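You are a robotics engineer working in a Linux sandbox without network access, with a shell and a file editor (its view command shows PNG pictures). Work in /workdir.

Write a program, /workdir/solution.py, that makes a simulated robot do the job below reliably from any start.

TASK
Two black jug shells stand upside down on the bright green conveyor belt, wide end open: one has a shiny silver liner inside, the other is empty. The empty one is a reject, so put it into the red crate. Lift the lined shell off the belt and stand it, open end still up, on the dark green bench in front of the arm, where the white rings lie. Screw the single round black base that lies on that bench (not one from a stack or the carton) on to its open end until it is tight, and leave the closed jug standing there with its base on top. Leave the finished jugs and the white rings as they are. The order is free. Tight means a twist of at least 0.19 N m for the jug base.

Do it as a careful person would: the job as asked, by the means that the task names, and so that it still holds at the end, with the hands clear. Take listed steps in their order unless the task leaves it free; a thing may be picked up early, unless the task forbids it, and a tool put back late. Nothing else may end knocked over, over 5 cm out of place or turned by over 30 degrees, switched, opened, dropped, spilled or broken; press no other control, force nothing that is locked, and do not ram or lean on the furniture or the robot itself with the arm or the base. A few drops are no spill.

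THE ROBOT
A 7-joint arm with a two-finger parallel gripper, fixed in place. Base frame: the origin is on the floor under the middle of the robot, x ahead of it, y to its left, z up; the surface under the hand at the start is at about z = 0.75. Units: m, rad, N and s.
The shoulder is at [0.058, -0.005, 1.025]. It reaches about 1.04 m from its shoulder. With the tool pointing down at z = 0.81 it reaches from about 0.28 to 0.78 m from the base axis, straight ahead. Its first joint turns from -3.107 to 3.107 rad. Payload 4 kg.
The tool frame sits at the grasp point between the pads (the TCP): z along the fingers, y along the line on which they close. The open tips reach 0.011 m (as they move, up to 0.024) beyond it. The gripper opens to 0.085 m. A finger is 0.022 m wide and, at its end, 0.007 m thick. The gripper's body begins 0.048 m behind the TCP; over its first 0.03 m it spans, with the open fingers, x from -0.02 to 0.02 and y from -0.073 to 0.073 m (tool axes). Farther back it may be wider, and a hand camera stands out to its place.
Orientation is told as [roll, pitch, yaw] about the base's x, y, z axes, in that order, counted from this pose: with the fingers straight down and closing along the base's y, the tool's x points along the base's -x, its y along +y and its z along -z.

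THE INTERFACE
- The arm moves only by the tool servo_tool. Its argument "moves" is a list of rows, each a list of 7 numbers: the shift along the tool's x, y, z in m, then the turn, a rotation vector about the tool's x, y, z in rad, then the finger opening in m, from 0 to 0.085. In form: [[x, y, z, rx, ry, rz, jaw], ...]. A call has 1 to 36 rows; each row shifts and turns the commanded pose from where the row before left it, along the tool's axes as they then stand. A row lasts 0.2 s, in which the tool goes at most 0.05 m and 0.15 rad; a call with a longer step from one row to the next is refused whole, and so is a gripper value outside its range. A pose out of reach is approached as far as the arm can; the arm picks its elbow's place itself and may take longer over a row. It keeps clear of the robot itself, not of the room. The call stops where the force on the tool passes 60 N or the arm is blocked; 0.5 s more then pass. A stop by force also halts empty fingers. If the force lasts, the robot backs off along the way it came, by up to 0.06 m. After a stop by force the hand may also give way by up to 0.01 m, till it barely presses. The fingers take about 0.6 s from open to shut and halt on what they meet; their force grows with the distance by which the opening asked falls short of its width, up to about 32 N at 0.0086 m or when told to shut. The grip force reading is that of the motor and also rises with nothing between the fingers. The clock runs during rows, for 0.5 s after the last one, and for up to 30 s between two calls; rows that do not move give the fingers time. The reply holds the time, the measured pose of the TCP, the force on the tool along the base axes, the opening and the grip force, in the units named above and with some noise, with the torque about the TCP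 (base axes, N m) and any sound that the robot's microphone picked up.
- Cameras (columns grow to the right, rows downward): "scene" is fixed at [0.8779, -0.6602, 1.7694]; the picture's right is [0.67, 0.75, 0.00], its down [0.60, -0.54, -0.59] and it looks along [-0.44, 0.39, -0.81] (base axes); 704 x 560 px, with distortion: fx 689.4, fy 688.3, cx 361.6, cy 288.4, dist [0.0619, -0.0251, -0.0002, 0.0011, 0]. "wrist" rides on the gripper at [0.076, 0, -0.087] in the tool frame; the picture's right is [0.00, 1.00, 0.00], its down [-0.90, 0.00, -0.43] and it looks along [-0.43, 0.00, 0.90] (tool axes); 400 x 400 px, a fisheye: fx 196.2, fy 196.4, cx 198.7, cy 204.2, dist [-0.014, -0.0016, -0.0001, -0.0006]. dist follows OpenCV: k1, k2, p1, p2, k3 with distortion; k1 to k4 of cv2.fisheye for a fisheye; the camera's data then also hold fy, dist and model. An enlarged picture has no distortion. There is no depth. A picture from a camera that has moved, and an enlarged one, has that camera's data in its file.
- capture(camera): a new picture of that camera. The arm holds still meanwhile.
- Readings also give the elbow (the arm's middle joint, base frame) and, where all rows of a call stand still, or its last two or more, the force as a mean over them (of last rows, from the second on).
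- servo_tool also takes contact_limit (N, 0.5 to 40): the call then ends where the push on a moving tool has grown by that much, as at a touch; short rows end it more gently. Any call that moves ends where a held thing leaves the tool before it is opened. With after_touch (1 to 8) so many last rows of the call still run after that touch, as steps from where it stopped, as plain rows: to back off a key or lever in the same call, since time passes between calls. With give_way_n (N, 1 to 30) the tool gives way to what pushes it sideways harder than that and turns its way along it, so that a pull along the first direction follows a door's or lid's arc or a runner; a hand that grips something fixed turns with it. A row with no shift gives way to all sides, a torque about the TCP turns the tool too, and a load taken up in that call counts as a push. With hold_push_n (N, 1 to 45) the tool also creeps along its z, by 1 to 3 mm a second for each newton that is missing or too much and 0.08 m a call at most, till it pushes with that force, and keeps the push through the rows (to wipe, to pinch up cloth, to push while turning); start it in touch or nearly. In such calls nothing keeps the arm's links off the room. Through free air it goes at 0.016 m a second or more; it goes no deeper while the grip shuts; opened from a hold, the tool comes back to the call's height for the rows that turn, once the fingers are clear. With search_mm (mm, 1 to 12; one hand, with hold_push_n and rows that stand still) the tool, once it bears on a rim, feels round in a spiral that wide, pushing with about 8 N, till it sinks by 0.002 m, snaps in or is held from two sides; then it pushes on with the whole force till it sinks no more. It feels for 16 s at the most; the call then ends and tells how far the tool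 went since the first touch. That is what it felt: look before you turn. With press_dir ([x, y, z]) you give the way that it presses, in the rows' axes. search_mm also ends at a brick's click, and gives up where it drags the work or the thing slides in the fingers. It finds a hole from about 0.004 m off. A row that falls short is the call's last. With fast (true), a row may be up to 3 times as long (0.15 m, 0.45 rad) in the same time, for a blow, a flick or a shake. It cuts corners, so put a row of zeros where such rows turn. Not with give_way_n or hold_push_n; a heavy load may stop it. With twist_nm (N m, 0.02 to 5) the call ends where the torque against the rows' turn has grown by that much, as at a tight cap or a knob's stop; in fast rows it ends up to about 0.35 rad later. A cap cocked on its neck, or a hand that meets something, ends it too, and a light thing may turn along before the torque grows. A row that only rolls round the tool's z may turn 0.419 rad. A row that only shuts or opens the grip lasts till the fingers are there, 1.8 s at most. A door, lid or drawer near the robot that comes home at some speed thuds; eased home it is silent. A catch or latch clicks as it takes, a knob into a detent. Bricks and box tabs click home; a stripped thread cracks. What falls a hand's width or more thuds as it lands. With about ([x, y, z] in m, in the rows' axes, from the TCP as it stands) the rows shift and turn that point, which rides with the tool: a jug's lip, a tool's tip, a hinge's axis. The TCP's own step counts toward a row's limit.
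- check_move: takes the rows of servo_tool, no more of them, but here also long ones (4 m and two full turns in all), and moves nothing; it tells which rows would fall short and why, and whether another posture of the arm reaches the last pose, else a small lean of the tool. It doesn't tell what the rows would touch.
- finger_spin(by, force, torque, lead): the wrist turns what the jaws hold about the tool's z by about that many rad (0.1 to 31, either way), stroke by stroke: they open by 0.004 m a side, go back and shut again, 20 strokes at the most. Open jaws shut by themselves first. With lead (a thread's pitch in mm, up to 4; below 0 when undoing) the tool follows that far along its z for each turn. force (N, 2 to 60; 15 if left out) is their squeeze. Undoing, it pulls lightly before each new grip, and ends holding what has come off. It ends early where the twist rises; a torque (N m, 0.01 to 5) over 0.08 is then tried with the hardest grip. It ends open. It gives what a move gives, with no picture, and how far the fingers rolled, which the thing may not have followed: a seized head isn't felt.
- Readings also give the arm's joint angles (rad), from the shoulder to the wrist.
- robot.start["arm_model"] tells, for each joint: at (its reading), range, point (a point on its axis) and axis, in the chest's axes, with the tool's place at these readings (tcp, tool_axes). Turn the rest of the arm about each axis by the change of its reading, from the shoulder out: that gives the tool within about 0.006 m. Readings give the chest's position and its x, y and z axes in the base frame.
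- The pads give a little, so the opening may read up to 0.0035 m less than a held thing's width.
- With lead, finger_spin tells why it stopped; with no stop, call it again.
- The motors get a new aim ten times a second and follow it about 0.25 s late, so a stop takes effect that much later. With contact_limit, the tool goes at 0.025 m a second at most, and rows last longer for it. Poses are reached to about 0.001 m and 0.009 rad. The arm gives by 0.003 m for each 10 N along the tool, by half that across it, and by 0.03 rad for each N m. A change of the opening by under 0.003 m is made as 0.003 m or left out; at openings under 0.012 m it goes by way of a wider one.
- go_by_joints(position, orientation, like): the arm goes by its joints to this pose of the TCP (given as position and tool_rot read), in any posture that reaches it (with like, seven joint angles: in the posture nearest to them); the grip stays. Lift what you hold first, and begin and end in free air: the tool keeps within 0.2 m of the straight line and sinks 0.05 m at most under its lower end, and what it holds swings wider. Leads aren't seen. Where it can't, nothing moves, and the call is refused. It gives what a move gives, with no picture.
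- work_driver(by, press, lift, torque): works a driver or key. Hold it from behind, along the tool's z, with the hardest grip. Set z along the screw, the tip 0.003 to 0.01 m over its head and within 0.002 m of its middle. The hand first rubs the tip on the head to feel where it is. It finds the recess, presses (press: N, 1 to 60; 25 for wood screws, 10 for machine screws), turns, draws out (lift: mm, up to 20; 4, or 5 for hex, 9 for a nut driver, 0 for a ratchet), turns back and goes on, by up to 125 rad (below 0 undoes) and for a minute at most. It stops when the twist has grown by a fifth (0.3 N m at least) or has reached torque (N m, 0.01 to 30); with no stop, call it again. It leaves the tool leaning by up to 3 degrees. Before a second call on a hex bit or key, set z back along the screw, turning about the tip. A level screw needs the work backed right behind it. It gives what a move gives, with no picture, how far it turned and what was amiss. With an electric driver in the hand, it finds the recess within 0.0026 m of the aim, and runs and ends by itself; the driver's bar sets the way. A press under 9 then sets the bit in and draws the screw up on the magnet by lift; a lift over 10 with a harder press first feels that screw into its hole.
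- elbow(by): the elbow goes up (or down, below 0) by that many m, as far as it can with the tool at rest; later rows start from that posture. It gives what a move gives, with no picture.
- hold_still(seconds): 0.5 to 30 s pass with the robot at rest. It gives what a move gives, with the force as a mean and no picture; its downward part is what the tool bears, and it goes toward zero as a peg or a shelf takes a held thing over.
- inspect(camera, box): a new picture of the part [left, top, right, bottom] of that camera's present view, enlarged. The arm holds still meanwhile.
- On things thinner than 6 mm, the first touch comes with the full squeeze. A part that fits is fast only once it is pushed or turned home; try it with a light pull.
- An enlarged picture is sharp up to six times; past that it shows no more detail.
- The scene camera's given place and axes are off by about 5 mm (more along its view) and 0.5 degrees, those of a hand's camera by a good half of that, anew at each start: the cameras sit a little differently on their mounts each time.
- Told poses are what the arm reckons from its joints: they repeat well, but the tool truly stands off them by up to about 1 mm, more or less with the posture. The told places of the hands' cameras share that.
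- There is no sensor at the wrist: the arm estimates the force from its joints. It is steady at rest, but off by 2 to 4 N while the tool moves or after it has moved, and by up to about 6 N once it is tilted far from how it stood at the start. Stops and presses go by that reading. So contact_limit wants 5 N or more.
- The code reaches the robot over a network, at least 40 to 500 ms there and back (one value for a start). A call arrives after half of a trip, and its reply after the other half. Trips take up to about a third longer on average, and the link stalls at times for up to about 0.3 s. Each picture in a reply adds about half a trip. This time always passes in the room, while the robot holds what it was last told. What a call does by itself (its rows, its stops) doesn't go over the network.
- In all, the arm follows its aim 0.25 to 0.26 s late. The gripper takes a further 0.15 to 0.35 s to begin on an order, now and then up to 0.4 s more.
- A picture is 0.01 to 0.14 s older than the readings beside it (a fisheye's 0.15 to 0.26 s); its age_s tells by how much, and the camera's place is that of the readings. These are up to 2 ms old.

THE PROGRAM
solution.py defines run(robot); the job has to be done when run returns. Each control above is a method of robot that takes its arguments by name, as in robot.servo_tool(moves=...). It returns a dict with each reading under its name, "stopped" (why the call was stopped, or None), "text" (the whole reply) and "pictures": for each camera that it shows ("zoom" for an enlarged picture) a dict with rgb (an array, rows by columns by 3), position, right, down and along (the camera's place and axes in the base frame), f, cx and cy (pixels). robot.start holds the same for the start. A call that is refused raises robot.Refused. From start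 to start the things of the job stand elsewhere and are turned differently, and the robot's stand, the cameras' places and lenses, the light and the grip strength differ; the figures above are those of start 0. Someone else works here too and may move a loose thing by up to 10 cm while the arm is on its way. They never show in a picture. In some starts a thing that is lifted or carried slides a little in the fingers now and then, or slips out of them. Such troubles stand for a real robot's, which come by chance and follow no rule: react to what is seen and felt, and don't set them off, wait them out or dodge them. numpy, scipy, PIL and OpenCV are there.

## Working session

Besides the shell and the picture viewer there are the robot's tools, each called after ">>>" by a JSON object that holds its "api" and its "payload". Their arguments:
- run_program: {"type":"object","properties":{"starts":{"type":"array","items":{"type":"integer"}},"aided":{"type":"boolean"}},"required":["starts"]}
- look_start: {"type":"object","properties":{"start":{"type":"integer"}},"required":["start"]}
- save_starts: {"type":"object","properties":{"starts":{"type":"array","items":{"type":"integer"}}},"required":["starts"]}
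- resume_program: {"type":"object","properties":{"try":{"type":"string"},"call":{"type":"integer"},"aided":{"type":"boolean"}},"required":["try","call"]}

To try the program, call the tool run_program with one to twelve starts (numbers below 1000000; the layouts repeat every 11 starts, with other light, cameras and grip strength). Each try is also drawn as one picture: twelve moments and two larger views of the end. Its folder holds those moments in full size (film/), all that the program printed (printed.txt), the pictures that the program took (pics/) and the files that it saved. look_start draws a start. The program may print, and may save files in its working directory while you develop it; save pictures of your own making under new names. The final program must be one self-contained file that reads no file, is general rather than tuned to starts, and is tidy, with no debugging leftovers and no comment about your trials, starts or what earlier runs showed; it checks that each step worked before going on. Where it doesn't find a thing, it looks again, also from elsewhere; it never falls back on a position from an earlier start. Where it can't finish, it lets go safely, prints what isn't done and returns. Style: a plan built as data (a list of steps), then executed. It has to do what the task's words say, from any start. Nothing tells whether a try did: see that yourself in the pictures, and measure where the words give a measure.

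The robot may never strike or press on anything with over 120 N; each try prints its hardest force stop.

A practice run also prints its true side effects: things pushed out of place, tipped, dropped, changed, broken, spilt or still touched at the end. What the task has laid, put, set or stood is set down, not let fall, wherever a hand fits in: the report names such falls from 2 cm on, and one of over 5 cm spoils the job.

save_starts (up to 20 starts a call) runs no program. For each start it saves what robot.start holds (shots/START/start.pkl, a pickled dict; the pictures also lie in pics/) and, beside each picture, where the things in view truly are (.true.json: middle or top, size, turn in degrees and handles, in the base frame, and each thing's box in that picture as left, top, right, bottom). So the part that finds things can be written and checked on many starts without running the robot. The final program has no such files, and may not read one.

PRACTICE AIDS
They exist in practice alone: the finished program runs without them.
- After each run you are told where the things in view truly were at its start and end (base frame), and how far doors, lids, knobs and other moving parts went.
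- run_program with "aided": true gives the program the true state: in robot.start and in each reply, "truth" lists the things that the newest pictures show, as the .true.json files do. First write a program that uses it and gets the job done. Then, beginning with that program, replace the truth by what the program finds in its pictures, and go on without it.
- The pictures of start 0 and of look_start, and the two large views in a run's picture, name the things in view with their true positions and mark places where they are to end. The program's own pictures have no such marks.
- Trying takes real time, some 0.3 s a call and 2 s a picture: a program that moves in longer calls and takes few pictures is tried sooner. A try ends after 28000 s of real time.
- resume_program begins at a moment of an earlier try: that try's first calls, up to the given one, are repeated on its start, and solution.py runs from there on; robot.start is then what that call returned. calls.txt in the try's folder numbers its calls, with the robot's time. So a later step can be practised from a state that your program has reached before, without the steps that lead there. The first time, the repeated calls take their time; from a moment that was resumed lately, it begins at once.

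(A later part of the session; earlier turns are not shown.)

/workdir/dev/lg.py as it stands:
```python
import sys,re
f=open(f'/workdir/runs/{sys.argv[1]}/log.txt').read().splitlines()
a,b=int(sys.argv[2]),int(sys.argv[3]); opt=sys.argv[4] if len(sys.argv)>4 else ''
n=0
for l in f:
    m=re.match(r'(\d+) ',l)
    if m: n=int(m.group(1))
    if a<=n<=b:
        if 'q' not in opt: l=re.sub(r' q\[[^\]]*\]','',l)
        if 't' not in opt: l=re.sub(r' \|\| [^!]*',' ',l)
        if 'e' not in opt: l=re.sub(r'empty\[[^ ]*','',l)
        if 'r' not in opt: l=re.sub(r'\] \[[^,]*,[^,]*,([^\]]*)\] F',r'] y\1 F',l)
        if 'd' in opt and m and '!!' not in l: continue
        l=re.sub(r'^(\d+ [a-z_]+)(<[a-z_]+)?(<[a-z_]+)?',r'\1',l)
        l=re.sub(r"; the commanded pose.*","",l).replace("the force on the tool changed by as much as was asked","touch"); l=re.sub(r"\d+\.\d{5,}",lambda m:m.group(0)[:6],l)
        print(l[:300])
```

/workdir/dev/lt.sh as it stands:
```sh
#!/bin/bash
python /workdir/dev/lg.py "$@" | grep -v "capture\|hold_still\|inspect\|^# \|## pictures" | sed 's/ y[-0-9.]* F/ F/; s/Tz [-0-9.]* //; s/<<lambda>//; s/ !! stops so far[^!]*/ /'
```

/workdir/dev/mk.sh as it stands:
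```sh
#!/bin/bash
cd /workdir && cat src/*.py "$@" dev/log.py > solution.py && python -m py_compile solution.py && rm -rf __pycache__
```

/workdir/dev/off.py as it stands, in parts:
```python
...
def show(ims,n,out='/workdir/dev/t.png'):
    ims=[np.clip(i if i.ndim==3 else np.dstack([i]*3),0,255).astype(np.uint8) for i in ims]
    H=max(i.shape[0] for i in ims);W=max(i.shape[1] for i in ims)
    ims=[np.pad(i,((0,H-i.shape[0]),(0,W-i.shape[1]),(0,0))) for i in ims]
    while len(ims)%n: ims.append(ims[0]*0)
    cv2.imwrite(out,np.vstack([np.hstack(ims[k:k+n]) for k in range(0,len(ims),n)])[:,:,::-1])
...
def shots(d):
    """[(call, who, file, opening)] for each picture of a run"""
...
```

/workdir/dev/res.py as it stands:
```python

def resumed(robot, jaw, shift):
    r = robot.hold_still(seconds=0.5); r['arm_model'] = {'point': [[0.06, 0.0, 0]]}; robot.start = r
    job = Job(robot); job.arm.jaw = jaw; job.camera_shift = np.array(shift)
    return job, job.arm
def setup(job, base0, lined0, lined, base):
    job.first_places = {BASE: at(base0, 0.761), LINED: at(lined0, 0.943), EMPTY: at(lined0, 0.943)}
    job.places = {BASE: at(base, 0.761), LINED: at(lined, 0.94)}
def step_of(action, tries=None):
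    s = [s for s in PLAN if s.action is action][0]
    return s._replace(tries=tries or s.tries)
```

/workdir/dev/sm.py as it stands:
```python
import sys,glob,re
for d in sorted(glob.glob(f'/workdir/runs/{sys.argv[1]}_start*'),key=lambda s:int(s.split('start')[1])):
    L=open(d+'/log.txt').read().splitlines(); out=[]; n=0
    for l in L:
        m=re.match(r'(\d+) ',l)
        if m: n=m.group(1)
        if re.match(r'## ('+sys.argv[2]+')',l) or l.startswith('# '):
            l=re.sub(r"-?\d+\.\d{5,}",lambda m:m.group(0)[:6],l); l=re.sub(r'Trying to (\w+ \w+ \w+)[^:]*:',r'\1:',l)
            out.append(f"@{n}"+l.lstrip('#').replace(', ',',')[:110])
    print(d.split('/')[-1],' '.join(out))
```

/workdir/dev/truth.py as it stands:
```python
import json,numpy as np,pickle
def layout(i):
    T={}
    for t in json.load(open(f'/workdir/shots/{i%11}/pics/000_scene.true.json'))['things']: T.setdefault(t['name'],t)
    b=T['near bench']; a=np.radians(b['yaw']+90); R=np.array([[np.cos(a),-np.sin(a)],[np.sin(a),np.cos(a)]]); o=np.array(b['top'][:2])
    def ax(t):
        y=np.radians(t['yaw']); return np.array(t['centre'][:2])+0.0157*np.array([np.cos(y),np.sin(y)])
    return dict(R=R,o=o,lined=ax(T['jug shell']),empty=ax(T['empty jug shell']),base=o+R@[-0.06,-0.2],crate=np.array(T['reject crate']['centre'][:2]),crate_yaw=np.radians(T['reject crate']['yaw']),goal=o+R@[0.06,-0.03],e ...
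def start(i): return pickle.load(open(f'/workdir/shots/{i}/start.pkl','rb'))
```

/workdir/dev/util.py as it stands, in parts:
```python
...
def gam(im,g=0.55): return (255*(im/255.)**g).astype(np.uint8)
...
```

>>> {"api": "run_program", "payload": {"starts": [113,114,115,116,117,118,119,120,121,122,123,124]}}

```text
start 113: the program ran to its end; ended at 266 s after 150 calls; force stops 0; side effects: none; picture: runs/026_start113/film.png
truly, at the start (base frame, m): empty jug shell middle [0.675, 0.236, 0.848], turned -90.0 degrees; reject crate middle [0.305, 0.45, 0.82], turned 90.0 degrees; jug shell middle [0.67, 0.035, 0.848], turned 60.0 degrees; near bench top [0.358, -0.1, 0.75], turned -90.0 degrees; silicone seal ring middle [0.632, -0.268, 0.925], turned 68.0 degrees; vacuum jug middle [0.618, -0.26, 0.855], turned -31.0 degrees; silicone seal ring middle [0.63, -0.415, 0.925], turned 105.0 degrees; vacuum jug's liner middle [0.632, -0.268, 0.847], turned 68.0 degrees; jug base middle [0.298, -0.3, 0.758], turned -90.0 degrees; pressure screw middle [0.298, -0.3, 0.758], turned to 0.0 degrees (shut 0.0, open 900.0); vacuum jug middle [0.623, -0.4, 0.855], turned -63.0 degrees; vacuum jug's liner middle [0.63, -0.415, 0.847], turned 105.0 degrees; jug stopper middle [0.383, -0.529, 0.8], turned -90.0 degrees; silicone seal ring middle [0.765, -0.274, 0.925], turned -6.0 degrees; jug stopper middle [0.355, -0.493, 0.786], turned -90.0 degrees; jug base middle [0.632, -0.268, 0.761], turned -31.0 degrees
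truly, at the end (base frame, m): empty jug shell middle [0.299, 0.464, 0.849], turned -54.0 degrees; reject crate middle [0.305, 0.45, 0.82], turned 90.0 degrees; jug shell middle [0.408, -0.093, 0.845], turned -82.0 degrees; jug base middle [0.41, -0.109, 0.938], turned -174.0 degrees; pressure screw middle [0.41, -0.109, 0.938], turned to 0.2 degrees (shut 0.0, open 900.0); silicone seal ring middle [0.453, 0.082, 0.752], turned -50.0 degrees
truly, parts that move: pressure screw turns from 0 (shut) to 900 (open) degrees: 0 at the start, 0 to 0.2 on the way, 0.2 at the end

start 114: the program ran to its end; ended at 526 s after 283 calls; force stops 0; side effects: base was dropped, not set down; picture: runs/026_start114/film.png
truly, at the start (base frame, m): empty jug shell middle [0.725, 0.136, 0.848], turned -90.0 degrees; reject crate middle [0.392, 0.277, 0.82], turned 84.0 degrees; jug shell middle [0.72, -0.065, 0.848], turned 60.0 degrees; near bench top [0.408, -0.2, 0.75], turned -90.0 degrees
truly, at the end (base frame, m): empty jug shell middle [0.379, 0.296, 0.849], turned -57.0 degrees; reject crate middle [0.392, 0.277, 0.82], turned 84.0 degrees; jug shell middle [0.484, -0.208, 0.845], turned -161.0 degrees; near bench top [0.408, -0.2, 0.75], turned -90.0 degrees; jug base middle [0.469, -0.213, 0.938], turned -3.0 degrees; pressure screw middle [0.469, -0.213, 0.938], turned to 1.4 degrees (shut 0.0, open 900.0); silicone seal ring middle [0.503, -0.018, 0.752], turned -50.0 degrees
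truly, parts that move: pressure screw turns from 0 (shut) to 900 (open) degrees: 0 at the start, 0 to 1.4 on the way, 1.4 at the end
Trying to set the base on the lined shell: stopped in row 5: the held thing left the tool
Trying to set the base on the lined shell: stopped in row 8: the held thing left the tool
Trying to set the base on the lined shell: stopped in row 6: the held thing left the tool
Trying to set the base on the lined shell: stopped in row 4: the held thing left the tool

start 115: the program ran to its end; ended at 390 s after 236 calls; force stops 0; side effects: none; picture: runs/026_start115/film.png
truly, at the start (base frame, m): empty jug shell middle [0.678, -0.335, 0.848], turned -39.0 degrees; reject crate middle [0.586, 0.031, 0.82], turned 47.0 degrees; jug shell middle [0.534, -0.484, 0.848], turned 15.0 degrees; near bench top [0.218, -0.359, 0.75], turned -135.0 degrees; jug base middle [0.034, -0.458, 0.758], turned -135.0 degrees; pressure screw middle [0.034, -0.458, 0.758], turned to 0.0 degrees (shut 0.0, open 900.0); silicone seal ring middle [0.23, -0.252, 0.752], turned -135.0 degrees; silicone seal ring middle [0.293, -0.672, 0.925], turned 23.0 degrees; jug stopper middle [-0.062, -0.635, 0.786], turned -135.0 degrees; vacuum jug middle [0.289, -0.656, 0.855], turned -76.0 degrees; jug stopper middle [-0.068, -0.68, 0.8], turned -135.0 degrees; vacuum jug's liner middle [0.293, -0.672, 0.847], turned 23.0 degrees; silicone seal ring middle [0.188, -0.774, 0.925], turned 60.0 degrees
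truly, at the end (base frame, m): empty jug shell middle [0.57, 0.041, 0.849], turned -3.0 degrees; reject crate middle [0.586, 0.031, 0.82], turned 47.0 degrees; jug shell middle [0.263, -0.391, 0.845], turned -123.0 degrees; near bench top [0.218, -0.359, 0.75], turned -135.0 degrees; jug base middle [0.254, -0.404, 0.938], turned 152.0 degrees; pressure screw middle [0.254, -0.404, 0.938], turned to 2.1 degrees (shut 0.0, open 900.0); silicone seal ring middle [0.313, -0.126, 0.752], turned -115.0 degrees
truly, parts that move: pressure screw turns from 0 (shut) to 900 (open) degrees: 0 at the start, 0 to 2.1 on the way, 2.1 at the end
Trying to set the base on the lined shell: stopped in row 7: the held thing left the tool
Trying to set the base on the lined shell: stopped in row 6: the held thing left the tool
Trying to set the base on the lined shell: stopped in row 1: the held thing left the tool

start 116: the program ran to its end; ended at 266 s after 156 calls; force stops 0; side effects: none; picture: runs/026_start116/film.png
truly, at the start (base frame, m): empty jug shell middle [0.68, -0.346, 0.848], turned -135.0 degrees; reject crate middle [0.565, -0.008, 0.82], turned 60.0 degrees; jug shell middle [0.534, -0.484, 0.848], turned 15.0 degrees; near bench top [0.218, -0.359, 0.75], turned -135.0 degrees
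truly, at the end (base frame, m): empty jug shell middle [0.577, 0.018, 0.849], turned -98.0 degrees; reject crate middle [0.565, -0.008, 0.82], turned 60.0 degrees; jug shell middle [0.264, -0.388, 0.845], turned -134.0 degrees; jug base middle [0.253, -0.399, 0.938], turned 141.0 degrees; pressure screw middle [0.253, -0.399, 0.938], turned to 0.0 degrees (shut 0.0, open 900.0); silicone seal ring middle [0.313, -0.126, 0.752], turned -115.0 degrees
truly, parts that move: pressure screw turns from 0 (shut) to 900 (open) degrees: 0 at the start, 0 to 0 on the way, 0 at the end

start 117: the program ran to its end; ended at 240 s after 152 calls; force stops 0; side effects: none; picture: runs/026_start117/film.png
truly, at the start (base frame, m): empty jug shell middle [0.689, -0.353, 0.848], turned 113.0 degrees; reject crate middle [0.523, 0.021, 0.82], turned 50.0 degrees; jug shell middle [0.534, -0.484, 0.848], turned 15.0 degrees; near bench top [0.218, -0.359, 0.75], turned -135.0 degrees; silicone seal ring middle [0.23, -0.252, 0.752], turned -135.0 degrees; silicone seal ring middle [0.414, -0.297, 0.752], turned -95.0 degrees; silicone seal ring middle [0.313, -0.126, 0.752], turned -115.0 degrees; silicone seal ring middle [0.293, -0.672, 0.925], turned 23.0 degrees; jug shell's liner middle [0.549, -0.48, 0.855], turned -145.0 degrees
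truly, at the end (base frame, m): empty jug shell middle [0.539, 0.013, 0.849], turned 145.0 degrees; reject crate middle [0.523, 0.021, 0.82], turned 50.0 degrees; jug shell middle [0.258, -0.394, 0.845], turned -147.0 degrees; near bench top [0.218, -0.359, 0.75], turned -135.0 degrees; jug base middle [0.245, -0.403, 0.938], turned 130.0 degrees; pressure screw middle [0.245, -0.403, 0.938], turned to 0.1 degrees (shut 0.0, open 900.0); silicone seal ring middle [0.313, -0.126, 0.752], turned -115.0 degrees; silicone seal ring middle [0.414, -0.297, 0.752], turned -95.0 degrees
truly, parts that move: pressure screw turns from 0 (shut) to 900 (open) degrees: 0 at the start, 0 to 0.1 on the way, 0.1 at the end

start 118: the program ran to its end; ended at 285 s after 153 calls; force stops 0; side effects: none; picture: runs/026_start118/film.png
truly, at the start (base frame, m): empty jug shell middle [0.644, -0.381, 0.848], turned -135.0 degrees; reject crate middle [0.536, -0.013, 0.82], turned -132.0 degrees; jug shell middle [0.498, -0.52, 0.848], turned 15.0 degrees; near bench top [0.183, -0.395, 0.75], turned -135.0 degrees; silicone seal ring middle [0.195, -0.287, 0.752], turned -135.0 degrees
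truly, at the end (base frame, m): empty jug shell middle [0.538, 0.003, 0.849], turned -102.0 degrees; reject crate middle [0.536, -0.013, 0.82], turned -132.0 degrees; jug shell middle [0.222, -0.428, 0.845], turned -121.0 degrees; near bench top [0.183, -0.395, 0.75], turned -135.0 degrees; jug base middle [0.214, -0.442, 0.938], turned 151.0 degrees; pressure screw middle [0.214, -0.442, 0.938], turned to 0.0 degrees (shut 0.0, open 900.0); silicone seal ring middle [0.277, -0.162, 0.752], turned -115.0 degrees; silicone seal ring middle [0.378, -0.333, 0.752], turned -95.0 degrees
truly, parts that move: pressure screw turns from 0 (shut) to 900 (open) degrees: 0 at the start, 0 to 0 on the way, 0 at the end

start 119: the program ran to its end; ended at 304 s after 165 calls; force stops 0; side effects: none; picture: runs/026_start119/film.png
truly, at the start (base frame, m): empty jug shell middle [0.725, 0.136, 0.848], turned -90.0 degrees; reject crate middle [0.426, 0.304, 0.82], turned -86.0 degrees; jug shell middle [0.72, -0.065, 0.848], turned 60.0 degrees; near bench top [0.408, -0.2, 0.75], turned -90.0 degrees; silicone seal ring middle [0.503, -0.018, 0.752], turned -50.0 degrees; jug shell's liner middle [0.728, -0.052, 0.855], turned -100.0 degrees; silicone seal ring middle [0.31, 0.031, 0.752], turned -70.0 degrees; silicone seal ring middle [0.34, -0.115, 0.752], turned -90.0 degrees
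truly, at the end (base frame, m): empty jug shell middle [0.422, 0.318, 0.849], turned -55.0 degrees; reject crate middle [0.426, 0.304, 0.82], turned -86.0 degrees; jug shell middle [0.469, -0.198, 0.845], turned -99.0 degrees; near bench top [0.408, -0.2, 0.75], turned -90.0 degrees; jug base middle [0.467, -0.214, 0.938], turned -126.0 degrees; pressure screw middle [0.467, -0.214, 0.938], turned to 0.0 degrees (shut 0.0, open 900.0); silicone seal ring middle [0.503, -0.018, 0.752], turned -50.0 degrees
truly, parts that move: pressure screw turns from 0 (shut) to 900 (open) degrees: 0 at the start, 0 to 0 on the way, 0 at the end

start 120: the program ran to its end; ended at 375 s after 238 calls; force stops 0; side effects: none; picture: runs/026_start120/film.png
truly, at the start (base frame, m): empty jug shell middle [0.698, 0.135, 0.848], turned 2.0 degrees; reject crate middle [0.41, 0.27, 0.82], turned -90.0 degrees; jug shell middle [0.72, -0.065, 0.848], turned 60.0 degrees; near bench top [0.408, -0.2, 0.75], turned -90.0 degrees
truly, at the end (base frame, m): empty jug shell middle [0.41, 0.262, 0.849], turned 28.0 degrees; reject crate middle [0.41, 0.27, 0.82], turned -90.0 degrees; jug shell middle [0.343, -0.466, 0.845], turned -83.0 degrees; near bench top [0.408, -0.2, 0.75], turned -90.0 degrees; jug base middle [0.345, -0.482, 0.938], turned -98.0 degrees; pressure screw middle [0.345, -0.482, 0.938], turned to 0.1 degrees (shut 0.0, open 900.0); silicone seal ring middle [0.341, -0.115, 0.752], turned -90.0 degrees; silicone seal ring middle [0.682, -0.368, 0.925], turned 68.0 degrees
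truly, parts that move: pressure screw turns from 0 (shut) to 900 (open) degrees: 0 at the start, 0 to 0.1 on the way, 0.1 at the end
Trying to set the base on the lined shell: stopped in row 8: the held thing left the tool
Trying to set the base on the lined shell: the lined shell has slid down in the fingers

start 121: the program ran to its end; ended at 534 s after 276 calls; force stops 0; side effects: none; picture: runs/026_start121/film.png
truly, at the start (base frame, m): empty jug shell middle [0.68, -0.346, 0.848], turned -135.0 degrees; reject crate middle [0.537, 0.018, 0.82], turned -142.0 degrees; jug shell middle [0.534, -0.484, 0.848], turned 15.0 degrees; near bench top [0.218, -0.359, 0.75], turned -135.0 degrees; silicone seal ring middle [0.23, -0.252, 0.752], turned -135.0 degrees; silicone seal ring middle [0.313, -0.126, 0.752], turned -115.0 degrees; silicone seal ring middle [0.414, -0.297, 0.752], turned -95.0 degrees; jug shell's liner middle [0.549, -0.48, 0.855], turned -145.0 degrees
truly, at the end (base frame, m): empty jug shell middle [0.543, 0.038, 0.849], turned -99.0 degrees; reject crate middle [0.537, 0.018, 0.82], turned -142.0 degrees; jug shell middle [0.266, -0.392, 0.845], turned -135.0 degrees; near bench top [0.218, -0.359, 0.75], turned -135.0 degrees; jug base middle [0.255, -0.404, 0.938], turned -36.0 degrees; pressure screw middle [0.255, -0.404, 0.938], turned to 3.8 degrees (shut 0.0, open 900.0); silicone seal ring middle [0.313, -0.126, 0.752], turned -115.0 degrees; silicone seal ring middle [0.414, -0.297, 0.752], turned -95.0 degrees
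truly, parts that move: pressure screw turns from 0 (shut) to 900 (open) degrees: 0 at the start, 0 to 3.8 on the way, 3.8 at the end
Trying to set the base on the lined shell: stopped in row 6: the held thing left the tool
Trying to set the base on the lined shell: stopped in row 6: the held thing left the tool
Trying to set the base on the lined shell: stopped in row 4: the held thing left the tool
Trying to set the base on the lined shell: the base had to be turned over first

start 122: the program ran to its end; ended at 244 s after 154 calls; force stops 0; side effects: none; picture: runs/026_start122/film.png
truly, at the start (base frame, m): empty jug shell middle [0.675, 0.236, 0.848], turned -90.0 degrees; reject crate middle [0.332, 0.404, 0.82], turned 69.0 degrees; jug shell middle [0.67, 0.035, 0.848], turned 60.0 degrees; near bench top [0.358, -0.1, 0.75], turned -90.0 degrees; vacuum jug middle [0.618, -0.26, 0.855], turned -31.0 degrees; vacuum jug's liner middle [0.632, -0.268, 0.847], turned 68.0 degrees; jug base middle [0.298, -0.3, 0.758], turned -90.0 degrees; pressure screw middle [0.298, -0.3, 0.758], turned to 0.0 degrees (shut 0.0, open 900.0); vacuum jug middle [0.623, -0.4, 0.855], turned -63.0 degrees; jug base middle [0.632, -0.268, 0.761], turned -31.0 degrees; jug stopper middle [0.383, -0.529, 0.8], turned -90.0 degrees; jug stopper middle [0.355, -0.493, 0.786], turned -90.0 degrees; silicone seal ring middle [0.29, -0.015, 0.752], turned -90.0 degrees; vacuum jug middle [0.756, -0.262, 0.855], turned -53.0 degrees; jug stopper middle [0.428, -0.523, 0.786], turned -60.0 degrees
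truly, at the end (base frame, m): empty jug shell middle [0.32, 0.424, 0.849], turned -53.0 degrees; reject crate middle [0.332, 0.404, 0.82], turned 69.0 degrees; jug shell middle [0.426, -0.097, 0.845], turned -127.0 degrees; near bench top [0.358, -0.1, 0.75], turned -90.0 degrees; jug base middle [0.416, -0.109, 0.938], turned 142.0 degrees; pressure screw middle [0.416, -0.109, 0.938], turned to 0.0 degrees (shut 0.0, open 900.0); silicone seal ring middle [0.453, 0.082, 0.752], turned -50.0 degrees
truly, parts that move: pressure screw turns from 0 (shut) to 900 (open) degrees: 0 at the start, 0 to 0 on the way, 0 at the end

start 123: the program ran to its end; ended at 246 s after 150 calls; force stops 0; side effects: none; picture: runs/026_start123/film.png
truly, at the start (base frame, m): empty jug shell middle [0.725, 0.136, 0.848], turned -90.0 degrees; reject crate middle [0.346, 0.302, 0.82], turned 89.0 degrees; jug shell middle [0.72, -0.065, 0.848], turned 60.0 degrees; near bench top [0.408, -0.2, 0.75], turned -90.0 degrees; silicone seal ring middle [0.503, -0.018, 0.752], turned -50.0 degrees; jug shell's liner middle [0.728, -0.052, 0.855], turned -100.0 degrees; silicone seal ring middle [0.31, 0.031, 0.752], turned -70.0 degrees
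truly, at the end (base frame, m): empty jug shell middle [0.334, 0.315, 0.849], turned -52.0 degrees; reject crate middle [0.346, 0.302, 0.82], turned 89.0 degrees; jug shell middle [0.458, -0.197, 0.845], turned -81.0 degrees; near bench top [0.408, -0.2, 0.75], turned -90.0 degrees; jug base middle [0.46, -0.213, 0.938], turned -173.0 degrees; pressure screw middle [0.46, -0.213, 0.938], turned to 0.0 degrees (shut 0.0, open 900.0); silicone seal ring middle [0.503, -0.018, 0.752], turned -50.0 degrees
truly, parts that move: pressure screw turns from 0 (shut) to 900 (open) degrees: 0 at the start, 0 to 0 on the way, 0 at the end

start 124: the program ran to its end; ended at 661 s after 387 calls; force stops 0; side effects: base was dropped, not set down; picture: runs/026_start124/film.png
truly, at the start (base frame, m): empty jug shell middle [0.675, 0.236, 0.848], turned -90.0 degrees; reject crate middle [0.305, 0.45, 0.82], turned 90.0 degrees; jug shell middle [0.67, 0.035, 0.848], turned 60.0 degrees; near bench top [0.358, -0.1, 0.75], turned -90.0 degrees; silicone seal ring middle [0.26, 0.131, 0.752], turned -70.0 degrees; silicone seal ring middle [0.453, 0.082, 0.752], turned -50.0 degrees; silicone seal ring middle [0.29, -0.015, 0.752], turned -90.0 degrees; jug shell's liner middle [0.678, 0.048, 0.855], turned -100.0 degrees
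truly, at the end (base frame, m): empty jug shell middle [0.3, 0.464, 0.849], turned -60.0 degrees; reject crate middle [0.305, 0.45, 0.82], turned 90.0 degrees; jug shell middle [0.416, -0.092, 0.845], turned -78.0 degrees; jug base middle [0.42, -0.108, 0.938], turned -48.0 degrees; pressure screw middle [0.42, -0.108, 0.938], turned to 2.7 degrees (shut 0.0, open 900.0); silicone seal ring middle [0.453, 0.082, 0.752], turned -50.0 degrees
truly, parts that move: pressure screw turns from 0 (shut) to 900 (open) degrees: 0 at the start, 0 to 2.7 on the way, 2.7 at the end
Trying to set the base on the lined shell: the base has slipped out of the fingers
Trying to set the base on the lined shell: stopped in row 4: the held thing left the tool
Trying to set the base on the lined shell: the base is not to be seen
Trying to set the base on the lined shell: stopped in row 6: the held thing left the tool
Trying to set the base on the lined shell: the base had to be turned over first
Trying to set the base on the lined shell: stopped in row 1: the held thing left the tool
Trying to set the base on the lined shell: stopped in row 3: the held thing left the tool
Trying to set the base on the lined shell: the base had to be turned over first
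```

```bash
cd /workdir && python dev/sm.py 026 'recess|seated|held|pad' | cut -c1-1800; ls runs/026_start114; cat runs/026_start114/printed.txt | tail
```

```text
026_start113 @55 recess 0.0 [0.0011,-0.0003,-0.0008] @62 held [-0.0005,-0.0006,0.0219] 0.4778 @64 seated [0.0003,-0.001,0.001]
026_start114 @57 recess 0.0 [0.0003,-0.0,0.0025] @62 recess 0.0012 [0.0002,-0.0002,0.004] @65 recess -0.0012 [-0.0002,-0.0001,-0.0009] @69 set the base: stopped in row 5: the held thing left the tool @94 recess 0.0 [-0.0004,-0.0001,-0.0003] @99 set the base: stopped in row 8: the held thing left the tool @123 recess 0.0 [0.0002,-0.0004,-0.0007] @128 set the base: stopped in row 6: the held thing left the tool @152 recess 0.0 [0.0004,0.0004,-0.0006] @157 set the base: stopped in row 4: the held thing left the tool @182 recess 0.0 [0.0003,0.0,-0.0007] @189 held [-0.001,0.0008,0.0224] 0.4833 @191 seated [-0.0,0.0007,0.0006]
026_start115 @56 recess 0.0 [-0.0003,0.0001,0.0006] @61 set the base: stopped in row 7: the held thing left the tool @85 recess 0.0 [0.0002,-0.0006,0.0002] @87 set the base: stopped in row 6: the held thing left the tool @112 recess 0.0 [0.0001,0.0002,0.0007] @116 set the base: stopped in row 1: the held thing left the tool @141 recess 0.0 [0.0,0.0003,0.0006] @148 held [-0.0005,-0.0002,0.0234] 0.4833 @150 seated [-0.0006,-0.0004,0.0001]
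026_start116 @55 recess 0.0 [-0.0005,0.0,-0.0003] @62 held [0.0002,-0.0001,0.0228] 0.4722 @64 seated [0.0009,0.0002,0.0002]
026_start117 @58 recess 0.0 [0.0009,-0.0006,-0.0005] @65 held [-0.0018,-0.0005,0.0223] 0.4833 @67 seated [-0.0008,-0.0009,0.0005]
026_start118 @57 recess 0.0 [-0.0001,0.0001,-0.0] @64 held [-0.0001,-0.0005,0.0233] 0.4556 @66 seated [-0.0005,-0.0011,0.0003]
026_start119 @59 recess 0.0 [-0.0004,-0.0003,-0.0002] @66 held [-0.0008,0.001,0.022] 0.4889 @68 seated [-0.0004,-0.0003,0.0008]
026_start120 @59 recess 0.0 [0.0002,0.0001,-0.0007] @64 set the base: stopped in row 8: the held thing left the tool @93 set the base: the lined shell has slid down in the fingers @140 recess 0.0 [0.0003,0.0006,-0.0011] @147 held [0.0007,-0.0006,0.0217] 0.4333 @149 seated [-0.0002,0.0002,0.0009]
026_start121 @56 recess 0.0 [-0.0,-0.0006,-0.0004] @58 set the base: stopped in row 6: the held thing left the tool @83 recess 0.0 [-0.0004,-0.0006,-0.0004] @87 set the base: stopped in row 6: the held thing left the tool @112 recess 0.0 [-0.0004,-0.0,-0.0002] @119 held [-0.0001,0.0006,0.0222] 0.4722 @120 set the base: stopped in row 4: the held thing left the tool @147 pad [0.0008,0.0002,0.0004] @156 set the base: the base had to be turned over first @181 recess 0.0 [0.0004,-0.0002,-0.0008] @188 held [-0.0007,0.0011,0.0224] 0.4833 @190 seated [-0.0,-0.0005,0.0009]
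026_start122 @55 recess 0.0 [0.0005,-0.0001,-0.001] @62 held [-0.0002,0.0006,0.0218] 0.4778 @64 seated [0.0001,-0.0002,0.001]
026_start123 @55 recess 0.0 [-0.0001,0.0003,-0.0007] @62 held [-0.0012,-0.0002,0.0225] 0.4722 @64 seated [-0.0001,0.0001,0.0005]
026_start124 @56 recess 0.0 [0.0005,-0.0013,0.0001] @63 held [0.0008,0.0005,0.0237] 0.4611 @65 seated [0.0007,-0.0004,0.0158] @65 set the base: the base has slipped out of the fingers @85 recess 0.0 [0.0003,-0.0002,0.001] @90 held [0.0017,0.0008,0.0227] 0.4722 @91 set the base: stopped in row 4: the held thing left the tool @114 set the base: the base is not to be seen @133 recess 0.0 [0.0006,-0.0003,0.0006] @136 set the base: stopped in row 6: the held thing left the tool @162 pad [0.0002,0.0004,0.0002] @171 set the base: the base had to be turned over first @197 recess 0.0 [-0.0007,-0.0008,0.0004] @200 set the base: stopped in row 1: the held thing left the tool @225 recess 0.0 [-0.0001,-0.0001,-0.0] @232 held [-0.0002,0.0008,0.0261] 0.4667 @233 set the base: stopped in row 3: the held thing left the tool @259 pad [-0.0003,-0.0008,0.0003] @268 set the base: the base had to be turned over first @292 recess 0.0 [-0.0001,-0.0003,-0.0004] @299 held [0.0011,0.0009,0.0231] 0.4667 @301 seated [0.0006,-0.0,-0.0]
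calls.txt
film
film.png
log.txt
pics
printed.txt
solution.py
Trying to set the base on the lined shell: stopped in row 5: the held thing left the tool
Trying to set the base on the lined shell: stopped in row 8: the held thing left the tool
Trying to set the base on the lined shell: stopped in row 6: the held thing left the tool
Trying to set the base on the lined shell: stopped in row 4: the held thing left the tool
```

```bash
cd /workdir && grep -h "held thing left" runs/0{21,26}_start*/log.txt | grep -v "^#" | sed 's/ Tz.* o / o /; s/q\[.*\] !!/!!/; s/stopped in //; s/: the held thing.*//' | cut -c1-200; echo; dev/lt.sh 026_start114 65 70; dev/lt.sh 026_start114 94 100;  dev/lt.sh 026_start114 182 192
```

```text
99 ease_off<twist_base<tighten_base [6] t193.1 [0.4169,-0.1041,0.964] [0.005,0.001,2.998] F[-0.3,-0.9,0.5] o 0.0852 0.0 !! row 6
48 swing<put_base_on_shell<seat_base [6] t97.7 [0.3644,-0.3683,0.808] [0.002,-0.002,-2.074] F[0.2,-0.1,0.0] o 0.0 11.2 !! row 6
101 ease_off<run_base_down [6] t202.5 [0.4541,-0.201,0.9653] [0.0,-0.001,0.073] F[-1.3,-0.2,0.2] o 0.0853 0.2 !! row 4
135 ease_off<twist_base<tighten_base [6] t246.4 [0.459,-0.2025,0.9628] [0.0,0.0,-3.084] F[-0.5,1.3,-0.6] o 0.0853 0.0 !! row 6
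76 ease_off<run_base_down [6] t151.0 [0.2534,-0.4053,0.9658] [-0.001,0.0,-0.574] F[0.3,-0.6,-0.8] o 0.0852 0.1 !! row 4
108 ease_off<twist_base<tighten_base [6] t191.0 [0.2532,-0.4102,0.9608] [-0.003,0.007,2.531] F[0.6,-0.7,-1.1] o 0.0852 0.2 !! row 6
96 ease_off<twist_base<tighten_base [6] t169.2 [0.2466,-0.3977,0.9641] [0.004,0.003,1.967] F[0.3,1.3,-1.2] o 0.0853 0.1 !! row 6
94 ease_off<twist_base<tighten_base [6] t165.1 [0.2495,-0.3978,0.9622] [0.0,0.002,2.344] F[2.3,0.3,0.2] o 0.0851 0.0 !! row 6
91 move<put_base_on_shell<seat_base [4] t174.5 [0.1872,-0.4362,0.9871] [0.004,-0.007,-2.843] F[-0.6,2.5,0.6] o 0.0 15.5 !! heard: thud !! row 4
49 move<put_base_on_shell<seat_base [4] t96.1 [0.4538,-0.2021,0.9832] [0.004,-0.005,-2.071] F[0.5,-0.5,-0.5] o 0.0 24.9 !! row 4
113 ease_off<twist_base<tighten_base [6] t208.8 [0.4543,-0.2025,0.9613] [-0.003,-0.003,2.808] F[0.3,0.6,-2.0] o 0.0851 0.2 !! row 6
80 ease_off<run_base_down [6] t159.3 [0.4515,-0.2044,0.9645] [0.0,-0.004,0.066] F[-1.4,1.7,-0.8] o 0.0851 0.0 !! row 4
97 ease_off<twist_base<tighten_base [6] t176.6 [0.2489,-0.3948,0.9632] [0.0,0.005,2.164] F[-0.8,0.7,-0.2] o 0.0852 0.1 !! row 6
100 ease_off<twist_base<tighten_base [6] t182.9 [0.4164,-0.1011,0.9611] [0.0,0.005,3.009] F[2.0,-0.5,0.2] o 0.0851 0.0 !! row 5
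77 ease_off<run_base_down [6] t143.5 [0.4551,-0.2031,0.9582] [0.002,0.004,0.071] F[-0.8,1.7,-0.5] o 0.0852 0.0 !! row 2
109 ease_off<twist_base<tighten_base [6] t182.4 [0.4588,-0.2026,0.9615] [0.002,0.002,2.812] F[0.7,-0.3,-1.6] o 0.0852 0.1 !! row 6
69 swing<put_base_on_shell<seat_base [6] t134.6 [0.3643,-0.3714,0.8087] [0.002,0.001,-2.15] F[-2.6,-1.6,0.9] o 0.0 24.5 !! row 5
99 swing<go_beside_rim<<lambda> [8] t192.6 [0.3896,-0.3284,1.0007] [0.002,-0.002,-2.08] F[-2.5,-0.1,-0.6] o 0.0128 2.4 !! row 8
128 swing<go_beside_rim<<lambda> [7] t248.2 [0.377,-0.3353,1.0006] [0.0,-0.003,-2.084] F[-1.9,-1.5,0.1] o 0.0 23.8 !! heard: thud !! row 6
157 swing<go_beside_rim<<lambda> [7] t302.0 [0.3381,-0.353,0.9529] [0.004,-0.002,-2.084] F[-2.0,0.2,-0.5] o 0.0 24.3 !! row 4
246 ease_off<twist_base<tighten_base [6] t453.3 [0.4639,-0.2109,0.965] [0.0,0.002,1.543] F[-1.8,-0.2,-0.7] o 0.0853 0.0 !! row 6
61 swing<go_beside_rim<<lambda> [7] t107.2 [0.1187,-0.4346,0.9995] [-0.002,-0.001,-2.889] F[-0.5,0.8,-2.7] o 0.0 24.6 !! heard: thud !! row 7
87 move<pick_base<seat_base [6] t149.6 [0.1001,-0.4413,0.8082] [0.002,0.005,0.248] F[-1.0,-0.8,-2.9] o 0.0 25.3 !! row 6
116 swing<put_base_on_shell<seat_base [26] t191.5 [0.073,-0.4497,0.8071] [0.005,0.004,0.196] F[-0.5,1.4,-1.5] o 0.0 26.7 !! row 1
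200 ease_off<twist_base<tighten_base [6] t323.1 [0.2558,-0.3984,0.9645] [-0.005,0.0,2.358] F[-0.3,0.0,-2.4] o 0.0853 0.1 !! row 6
113 ease_off<twist_base<tighten_base [6] t189.1 [0.2541,-0.3939,0.9644] [0.001,0.0,2.173] F[-0.4,-1.2,-0.2] o 0.0853 0.0 !! row 6
64 swing<go_beside_rim<<lambda> [8] t109.8 [0.411,-0.3006,1.0003] [-0.003,0.002,-2.134] F[0.4,-0.5,-0.5] o 0.0 34.0 !! row 8
198 ease_off<twist_base<tighten_base [6] t301.1 [0.3466,-0.4755,0.9616] [-0.002,0.006,2.072] F[-0.6,1.7,2.0] o 0.0851 0.2 !! row 6
58 move<pick_base<seat_base [6] t113.1 [0.0361,-0.4585,0.8081] [-0.005,0.0,-2.367] F[-1.3,0.5,0.0] o 0.0 21.9 !! row 6
87 swing<put_base_on_shell<seat_base [6] t169.5 [0.0717,-0.449,0.809] [0.0,0.0,-2.871] F[-1.1,-1.2,-0.1] o 0.0 22.4 !! row 6
120 move<put_base_on_shell<seat_base [4] t230.3 [0.2205,-0.4067,0.9864] [-0.004,-0.002,-2.875] F[-3.3,-0.5,1.1] o 0.0 22.6 !! row 4
239 ease_off<twist_base<tighten_base [6] t456.9 [0.2549,-0.3977,0.9649] [-0.003,0.004,2.173] F[-1.0,0.7,1.0] o 0.0852 0.0 !! row 6
117 ease_off<twist_base<tighten_base [6] t179.1 [0.4118,-0.1067,0.9643] [-0.002,0.007,2.217] F[-1.7,1.9,-1.2] o 0.0853 0.0 !! row 6
113 ease_off<twist_base<tighten_base [6] t181.2 [0.4581,-0.2061,0.9651] [0.0,0.001,2.808] F[1.1,0.5,0.0] o 0.0853 0.1 !! row 6
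65 feel<put_base_on_shell<seat_base [11,7.0] t118.2 [0.4085,-0.1035,0.9839] [0.0,-0.002,-2.073] F[-0.9,-0.4,-0.8] o 0.0 17.2 !! row 1
91 move<put_base_on_shell<seat_base [4] t156.8 [0.4074,-0.1036,0.9827] [0.003,-0.003,-2.075] F[-2.4,-0.8,-0.2] o 0.0 17.3 !! row 4
136 swing<go_beside_rim<<lambda> [25] t220.5 [0.3756,-0.1536,1.0073] [-0.136,-0.115,1.679] F[-1.0,-0.1,-1.3] o 0.0031 2.7 !! heard: thud !! row 6
200 move<put_base_on_shell<seat_base [1] t335.5 [0.3584,-0.3105,0.8089] [0.002,0.004,-1.738] F[-0.1,-1.3,-0.2] o 0.0 16.5 !! row 1
233 move<put_base_on_shell<seat_base [4] t392.0 [0.3875,-0.1408,0.9908] [-0.002,-0.002,-2.078] F[-0.3,-0.6,-1.7] o 0.0083 3.0 !! heard: thud !! row 3

65 feel [10,7.0] t128.2 [0.3478,-0.4,0.7834] F[-2.5,-1.9,-1.1] o 0.0308 0.1
## recess -0.0012 [-0.0002, -0.0001, -0.0009]
66 set_jaw [2] t129.8 [0.3477,-0.3999,0.7836] F[-3.2,-1.8,2.4] o 0.0272 29.5
67 move [6] t131.8 [0.3471,-0.3995,0.8084] F[-2.0,-1.3,-2.1] o 0.0272 29.3
68 move [1] t132.8 [0.3632,-0.3715,0.8083] F[-2.4,-0.6,-1.2] o 0.0272 30.2
69 swing [6] t134.6 [0.3643,-0.3714,0.8087] F[-2.6,-1.6,0.9] o 0.0 24.5 !! stopped in row 5: the held thing left the tool
94 feel [10,7.0] t183.3 [0.3634,-0.3729,0.7836] F[-1.0,-0.1,1.5] o 0.03 0.1
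## recess 0.0 [-0.0004, -0.0001, -0.0003]
95 set_jaw [2] t185.4 [0.363,-0.3731,0.7837] F[-3.7,0.0,4.6] o 0.0272 28.7
96 move [6] t187.3 [0.3634,-0.3733,0.8079] F[-2.1,-1.8,0.1] o 0.0272 29.2
97 move [1] t188.4 [0.364,-0.3708,0.8075] F[-2.8,-0.5,0.3] o 0.0272 29.1
98 swing [4] t190.0 [0.3642,-0.3706,0.8074] F[-1.5,-0.1,-1.7] o 0.0272 28.9
99 swing [8] t192.6 [0.3896,-0.3284,1.0007] F[-2.5,-0.1,-0.6] o 0.0128 2.4 !! stopped in row 8: the held thing left the tool
182 feel [11,7.0] t347.9 [0.3458,-0.361,0.7833] F[-4.9,0.4,0.6] o 0.0304 0.0
## recess 0.0 [0.0003, 0.0, -0.0007]
183 set_jaw [2] t349.6 [0.3458,-0.361,0.7836] F[-4.2,0.2,0.7] o 0.0272 29.7
184 move [6] t351.6 [0.3453,-0.3614,0.8082] F[-2.5,-0.9,-1.8] o 0.0272 29.8
185 move [1] t352.6 [0.3468,-0.3589,0.8082] F[-1.7,-0.4,-1.2] o 0.0272 29.5
186 swing [3] t354.0 [0.347,-0.3587,0.8082] F[-2.2,-0.3,-1.7] o 0.0272 29.9
187 swing [7] t356.3 [0.3903,-0.3288,0.9997] F[-1.5,-2.4,0.5] o 0.0272 29.9
## rim [0.4589, -0.2063] 0.6189 [0.4591, -0.2068, 0.939] 0.6056
## held [-0.001, 0.0008, 0.0224] 0.4833
190 move [4] t359.7 [0.46,-0.2057,0.9831] F[-1.8,-0.7,-0.3] o 0.0272 30.6
191 feel [12,7.0] t362.8 [0.4596,-0.2052,0.9674] F[-3.0,-1.1,-1.8] o 0.0272 29.7 !! stopped in row 12: touch
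## seated [-0.0, 0.0007, 0.0006]
192 set_jaw [2] t364.6 [0.4596,-0.2063,0.9673] F[-3.2,-0.8,-1.7] o 0.0308 0.1
```

```bash
cd /workdir && for s in 114 124; do echo $s; grep -n "sound\|thud" runs/026_start$s/log.txt | sed 's/\].*q\[[^]]*\]/]/' | cut -c1-260; done; echo; grep -c "thud" runs/0{21,26}_start*/log.txt | grep -v ":0"
```

```text
114
162:128 swing<go_beside_rim<<lambda> [7] !! heard: thud !! stopped in row 6: the held thing left the tool; the commanded pose is now the measured one
124
176:136 swing<go_beside_rim<<lambda> [25] !! heard: thud !! stopped in row 6: the held thing left the tool; the commanded pose is now the measured one
298:233 move<put_base_on_shell<seat_base [4] !! heard: thud !! stopped in row 3: the held thing left the tool; the commanded pose is now the measured one

runs/021_start107/log.txt:1
runs/026_start114/log.txt:1
runs/026_start115/log.txt:1
runs/026_start124/log.txt:2
```

```bash
cd /workdir && cat > dev/x.py <<'E'

def run(robot):
    robot.hold_still(seconds=2.0)
    robot.capture(camera="scene")
E
dev/mk.sh dev/res.py dev/x.py; dev/lt.sh 026_start124 128 137; dev/lt.sh 026_start124 225 234
python - <<'E'
exec(open('/workdir/dev/off.py').read())
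S=shots('026_start124'); print([(s[0],s[1][:22]) for s in S if 215<s[0]<245])
ims=[]
for s in S:
    if s[0] in (220,223,222,219,232,235,236) or 217<s[0]<224:
        im=cv2.imread(s[2])[:,:,::-1]; ims.append(cv2.resize(gam(im,0.55),(560,560)))
show(ims,3)
E
```

```text
129 swing [11] t208.0 [0.3807,-0.1374,1.0145] F[-0.9,0.3,0.3] o 0.0853 0.0
## measured [0.3811, -0.1374, 0.9491] 11.9225 0.7091
132 move [6] t212.0 [0.3766,-0.142,0.9803] F[-0.3,-0.7,-0.2] o 0.0304 0.2
133 feel [10,7.0] t214.7 [0.3786,-0.1414,0.9722] F[-1.1,-0.9,2.5] o 0.0304 0.3
## recess 0.0 [0.0006, -0.0003, 0.0006]
134 set_jaw [2] t216.7 [0.3784,-0.1414,0.9723] F[0.0,1.2,4.8] o 0.0273 20.7
135 move [8] t218.9 [0.3807,-0.1382,1.0094] F[-1.3,-1.0,-1.3] o 0.0273 21.1
136 swing [25] t220.5 [0.3756,-0.1536,1.0073] F[-1.0,-0.1,-1.3] o 0.0031 2.7 !! heard: thud !! stopped in row 6: the held thing left the tool
225 feel [11,7.0] t380.9 [0.3639,-0.3133,0.7839] F[-0.2,-1.0,4.0] o 0.0304 0.0
## recess 0.0 [-0.0001, -0.0001, -0.0]
226 set_jaw [2] t382.9 [0.3637,-0.3134,0.7841] F[-0.2,-1.9,3.1] o 0.0273 21.7
227 move [6] t384.7 [0.3636,-0.3132,0.8089] F[-1.2,-0.9,-0.7] o 0.0273 21.2
228 move [1] t385.6 [0.3691,-0.2881,0.8084] F[-0.4,-1.4,-1.1] o 0.0273 20.5
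229 swing [5] t387.2 [0.369,-0.2882,0.8089] F[-0.9,-0.6,-0.5] o 0.0268 20.5
230 swing [7] t389.3 [0.3412,-0.2243,0.9992] F[-0.6,-0.2,-0.1] o 0.0268 19.7
## rim [0.4085, -0.1023] 0.6516 [0.4089, -0.1026, 0.9376] 0.6444
## held [-0.0002, 0.0008, 0.0261] 0.4667
233 move [4] t392.0 [0.3875,-0.1408,0.9908] F[-0.3,-0.6,-1.7] o 0.0083 3.0 !! heard: thud !! stopped in row 3: the held thing left the tool
[(217, 'look<look_round<look_t'), (220, 'look<measure_base<pick'), (223, 'look<measure_base<pick'), (232, 'look<home_in<put_base_'), (235, 'look<let_go'), (236, 'look_at_scene<let_go'), (241, 'look<measure_base<look'), (244, 'look<measure_base<look')]
```

View /workdir/dev/t.png

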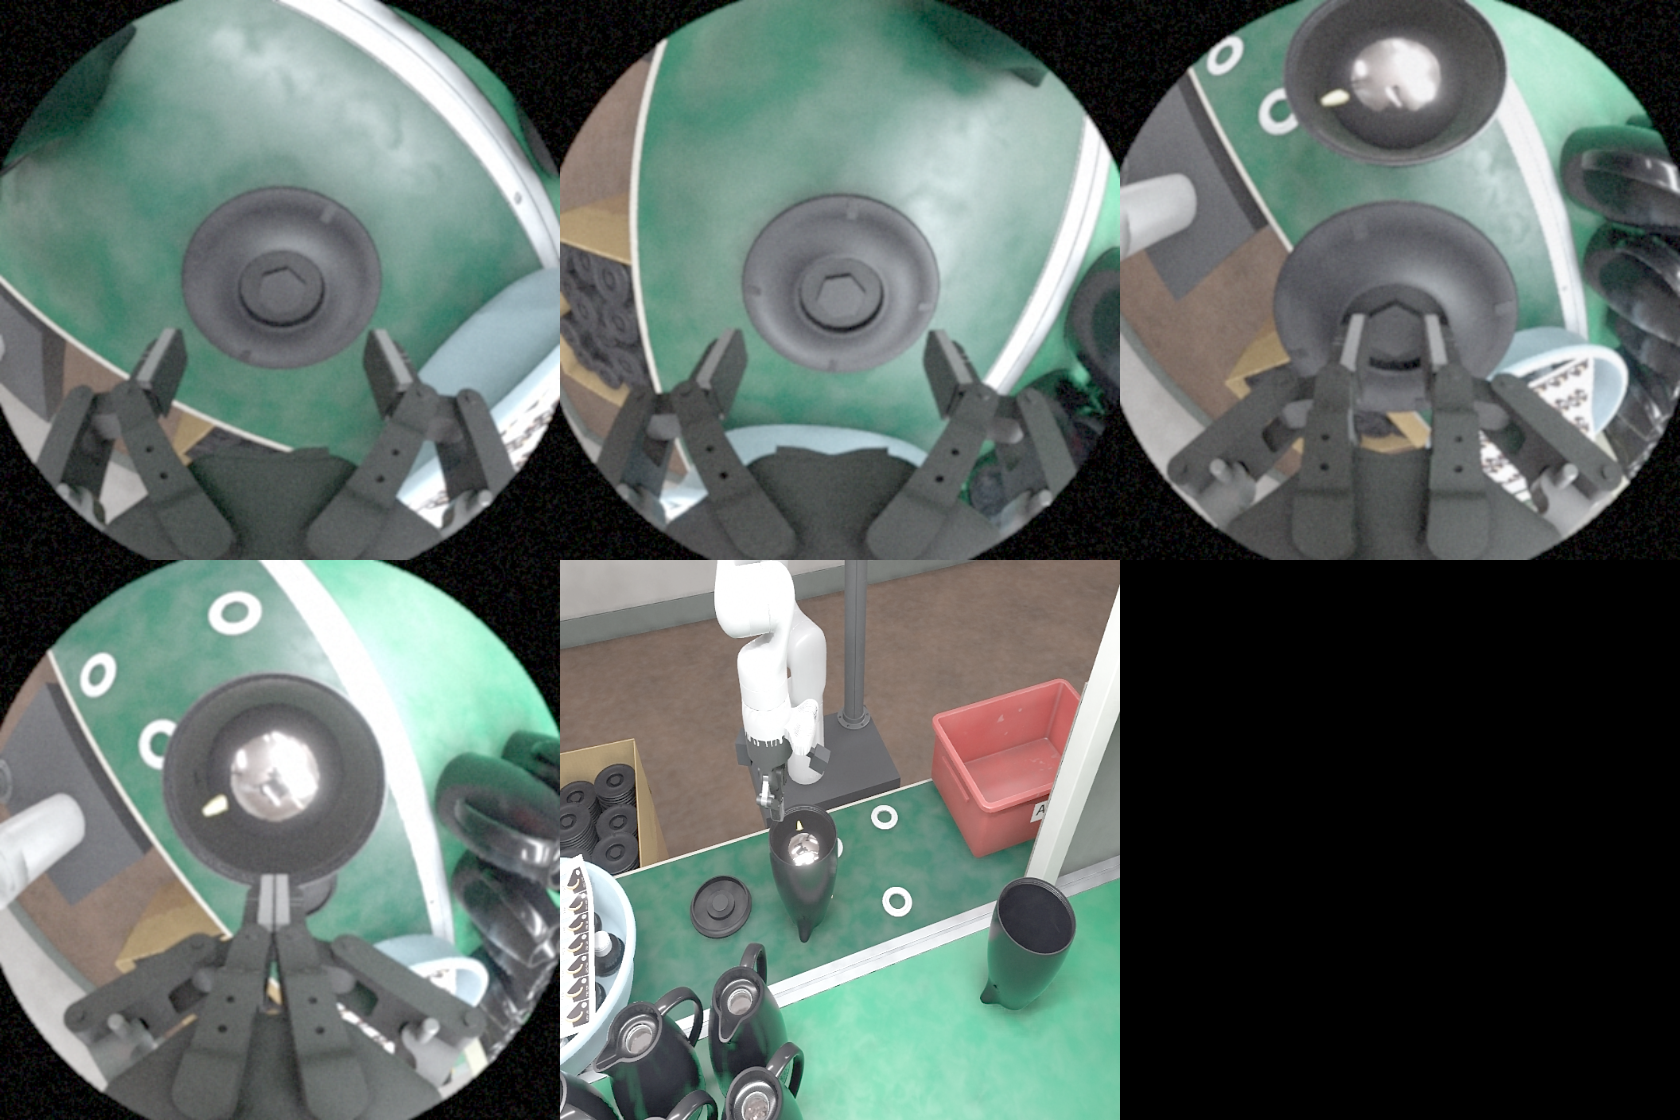

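>>> {"api": "resume_program", "payload": {"try": "026_start114", "call": 99}}

```text
start 114: the program ran to its end; ended at 196 s after 2 calls; force stops 0; side effects: none; picture: runs/027_start114/film.png
truly, at the start (base frame, m): empty jug shell middle [0.725, 0.136, 0.848], turned -90.0 degrees; reject crate middle [0.392, 0.277, 0.82], turned 84.0 degrees; jug shell middle [0.72, -0.065, 0.848], turned 60.0 degrees; near bench top [0.408, -0.2, 0.75], turned -90.0 degrees
truly, at the end (base frame, m): empty jug shell middle [0.725, 0.136, 0.848], turned -90.0 degrees; reject crate middle [0.392, 0.277, 0.82], turned 84.0 degrees; jug shell middle [0.445, -0.196, 0.845], turned -35.0 degrees; jug shell's liner middle [0.459, -0.206, 0.852], turned 167.0 degrees; jug base middle [0.369, -0.318, 0.758], turned -61.0 degrees; pressure screw middle [0.369, -0.318, 0.758], turned to 0.0 degrees (shut 0.0, open 900.0); silicone seal ring middle [0.682, -0.368, 0.925], turned 68.0 degrees; vacuum jug middle [0.668, -0.359, 0.855], turned -31.0 degrees; silicone seal ring middle [0.341, -0.115, 0.752], turned -90.0 degrees; vacuum jug's liner middle [0.682, -0.368, 0.847], turned 68.0 degrees; jug stopper middle [0.405, -0.593, 0.786], turned -90.0 degrees; silicone seal ring middle [0.68, -0.514, 0.925], turned 105.0 degrees; jug stopper middle [0.433, -0.629, 0.8], turned -90.0 degrees; vacuum jug middle [0.673, -0.5, 0.855], turned -63.0 degrees; jug stopper middle [0.478, -0.623, 0.786], turned -60.0 degrees; vacuum jug's liner middle [0.68, -0.514, 0.847], turned 105.0 degrees
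truly, parts that move: pressure screw turns from 0 (shut) to 900 (open) degrees: 0 at the start, 0 to 0 on the way, 0 at the end
```

>>> {"api": "resume_program", "payload": {"try": "026_start114", "call": 122}}

```text
start 114: the program ran to its end; ended at 234 s after 2 calls; force stops 0; side effects: none; picture: runs/028_start114/film.png
truly, at the start (base frame, m): empty jug shell middle [0.725, 0.136, 0.848], turned -90.0 degrees; reject crate middle [0.392, 0.277, 0.82], turned 84.0 degrees; jug shell middle [0.72, -0.065, 0.848], turned 60.0 degrees; near bench top [0.408, -0.2, 0.75], turned -90.0 degrees
truly, at the end (base frame, m): empty jug shell middle [0.725, 0.136, 0.848], turned -90.0 degrees; reject crate middle [0.392, 0.277, 0.82], turned 84.0 degrees; jug shell middle [0.445, -0.196, 0.845], turned -35.0 degrees; jug base middle [0.364, -0.492, 0.758], turned -58.0 degrees; pressure screw middle [0.364, -0.492, 0.758], turned to 0.0 degrees (shut 0.0, open 900.0); jug shell's liner middle [0.459, -0.206, 0.852], turned 167.0 degrees; jug stopper middle [0.405, -0.593, 0.786], turned -90.0 degrees; silicone seal ring middle [0.341, -0.115, 0.752], turned -90.0 degrees; jug stopper middle [0.342, -0.642, 0.786], turned 0.0 degrees; jug stopper middle [0.433, -0.629, 0.8], turned -90.0 degrees; jug stopper middle [0.478, -0.623, 0.786], turned -60.0 degrees; jug base middle [0.682, -0.368, 0.761], turned -31.0 degrees; vacuum jug middle [0.668, -0.359, 0.855], turned -31.0 degrees; vacuum jug's liner middle [0.682, -0.368, 0.847], turned 68.0 degrees; silicone seal ring middle [0.682, -0.368, 0.925], turned 68.0 degrees; plastic basin middle [0.444, -0.708, 0.804], turned -90.0 degrees
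truly, parts that move: pressure screw turns from 0 (shut) to 900 (open) degrees: 0 at the start, 0 to 0 on the way, 0 at the end
```

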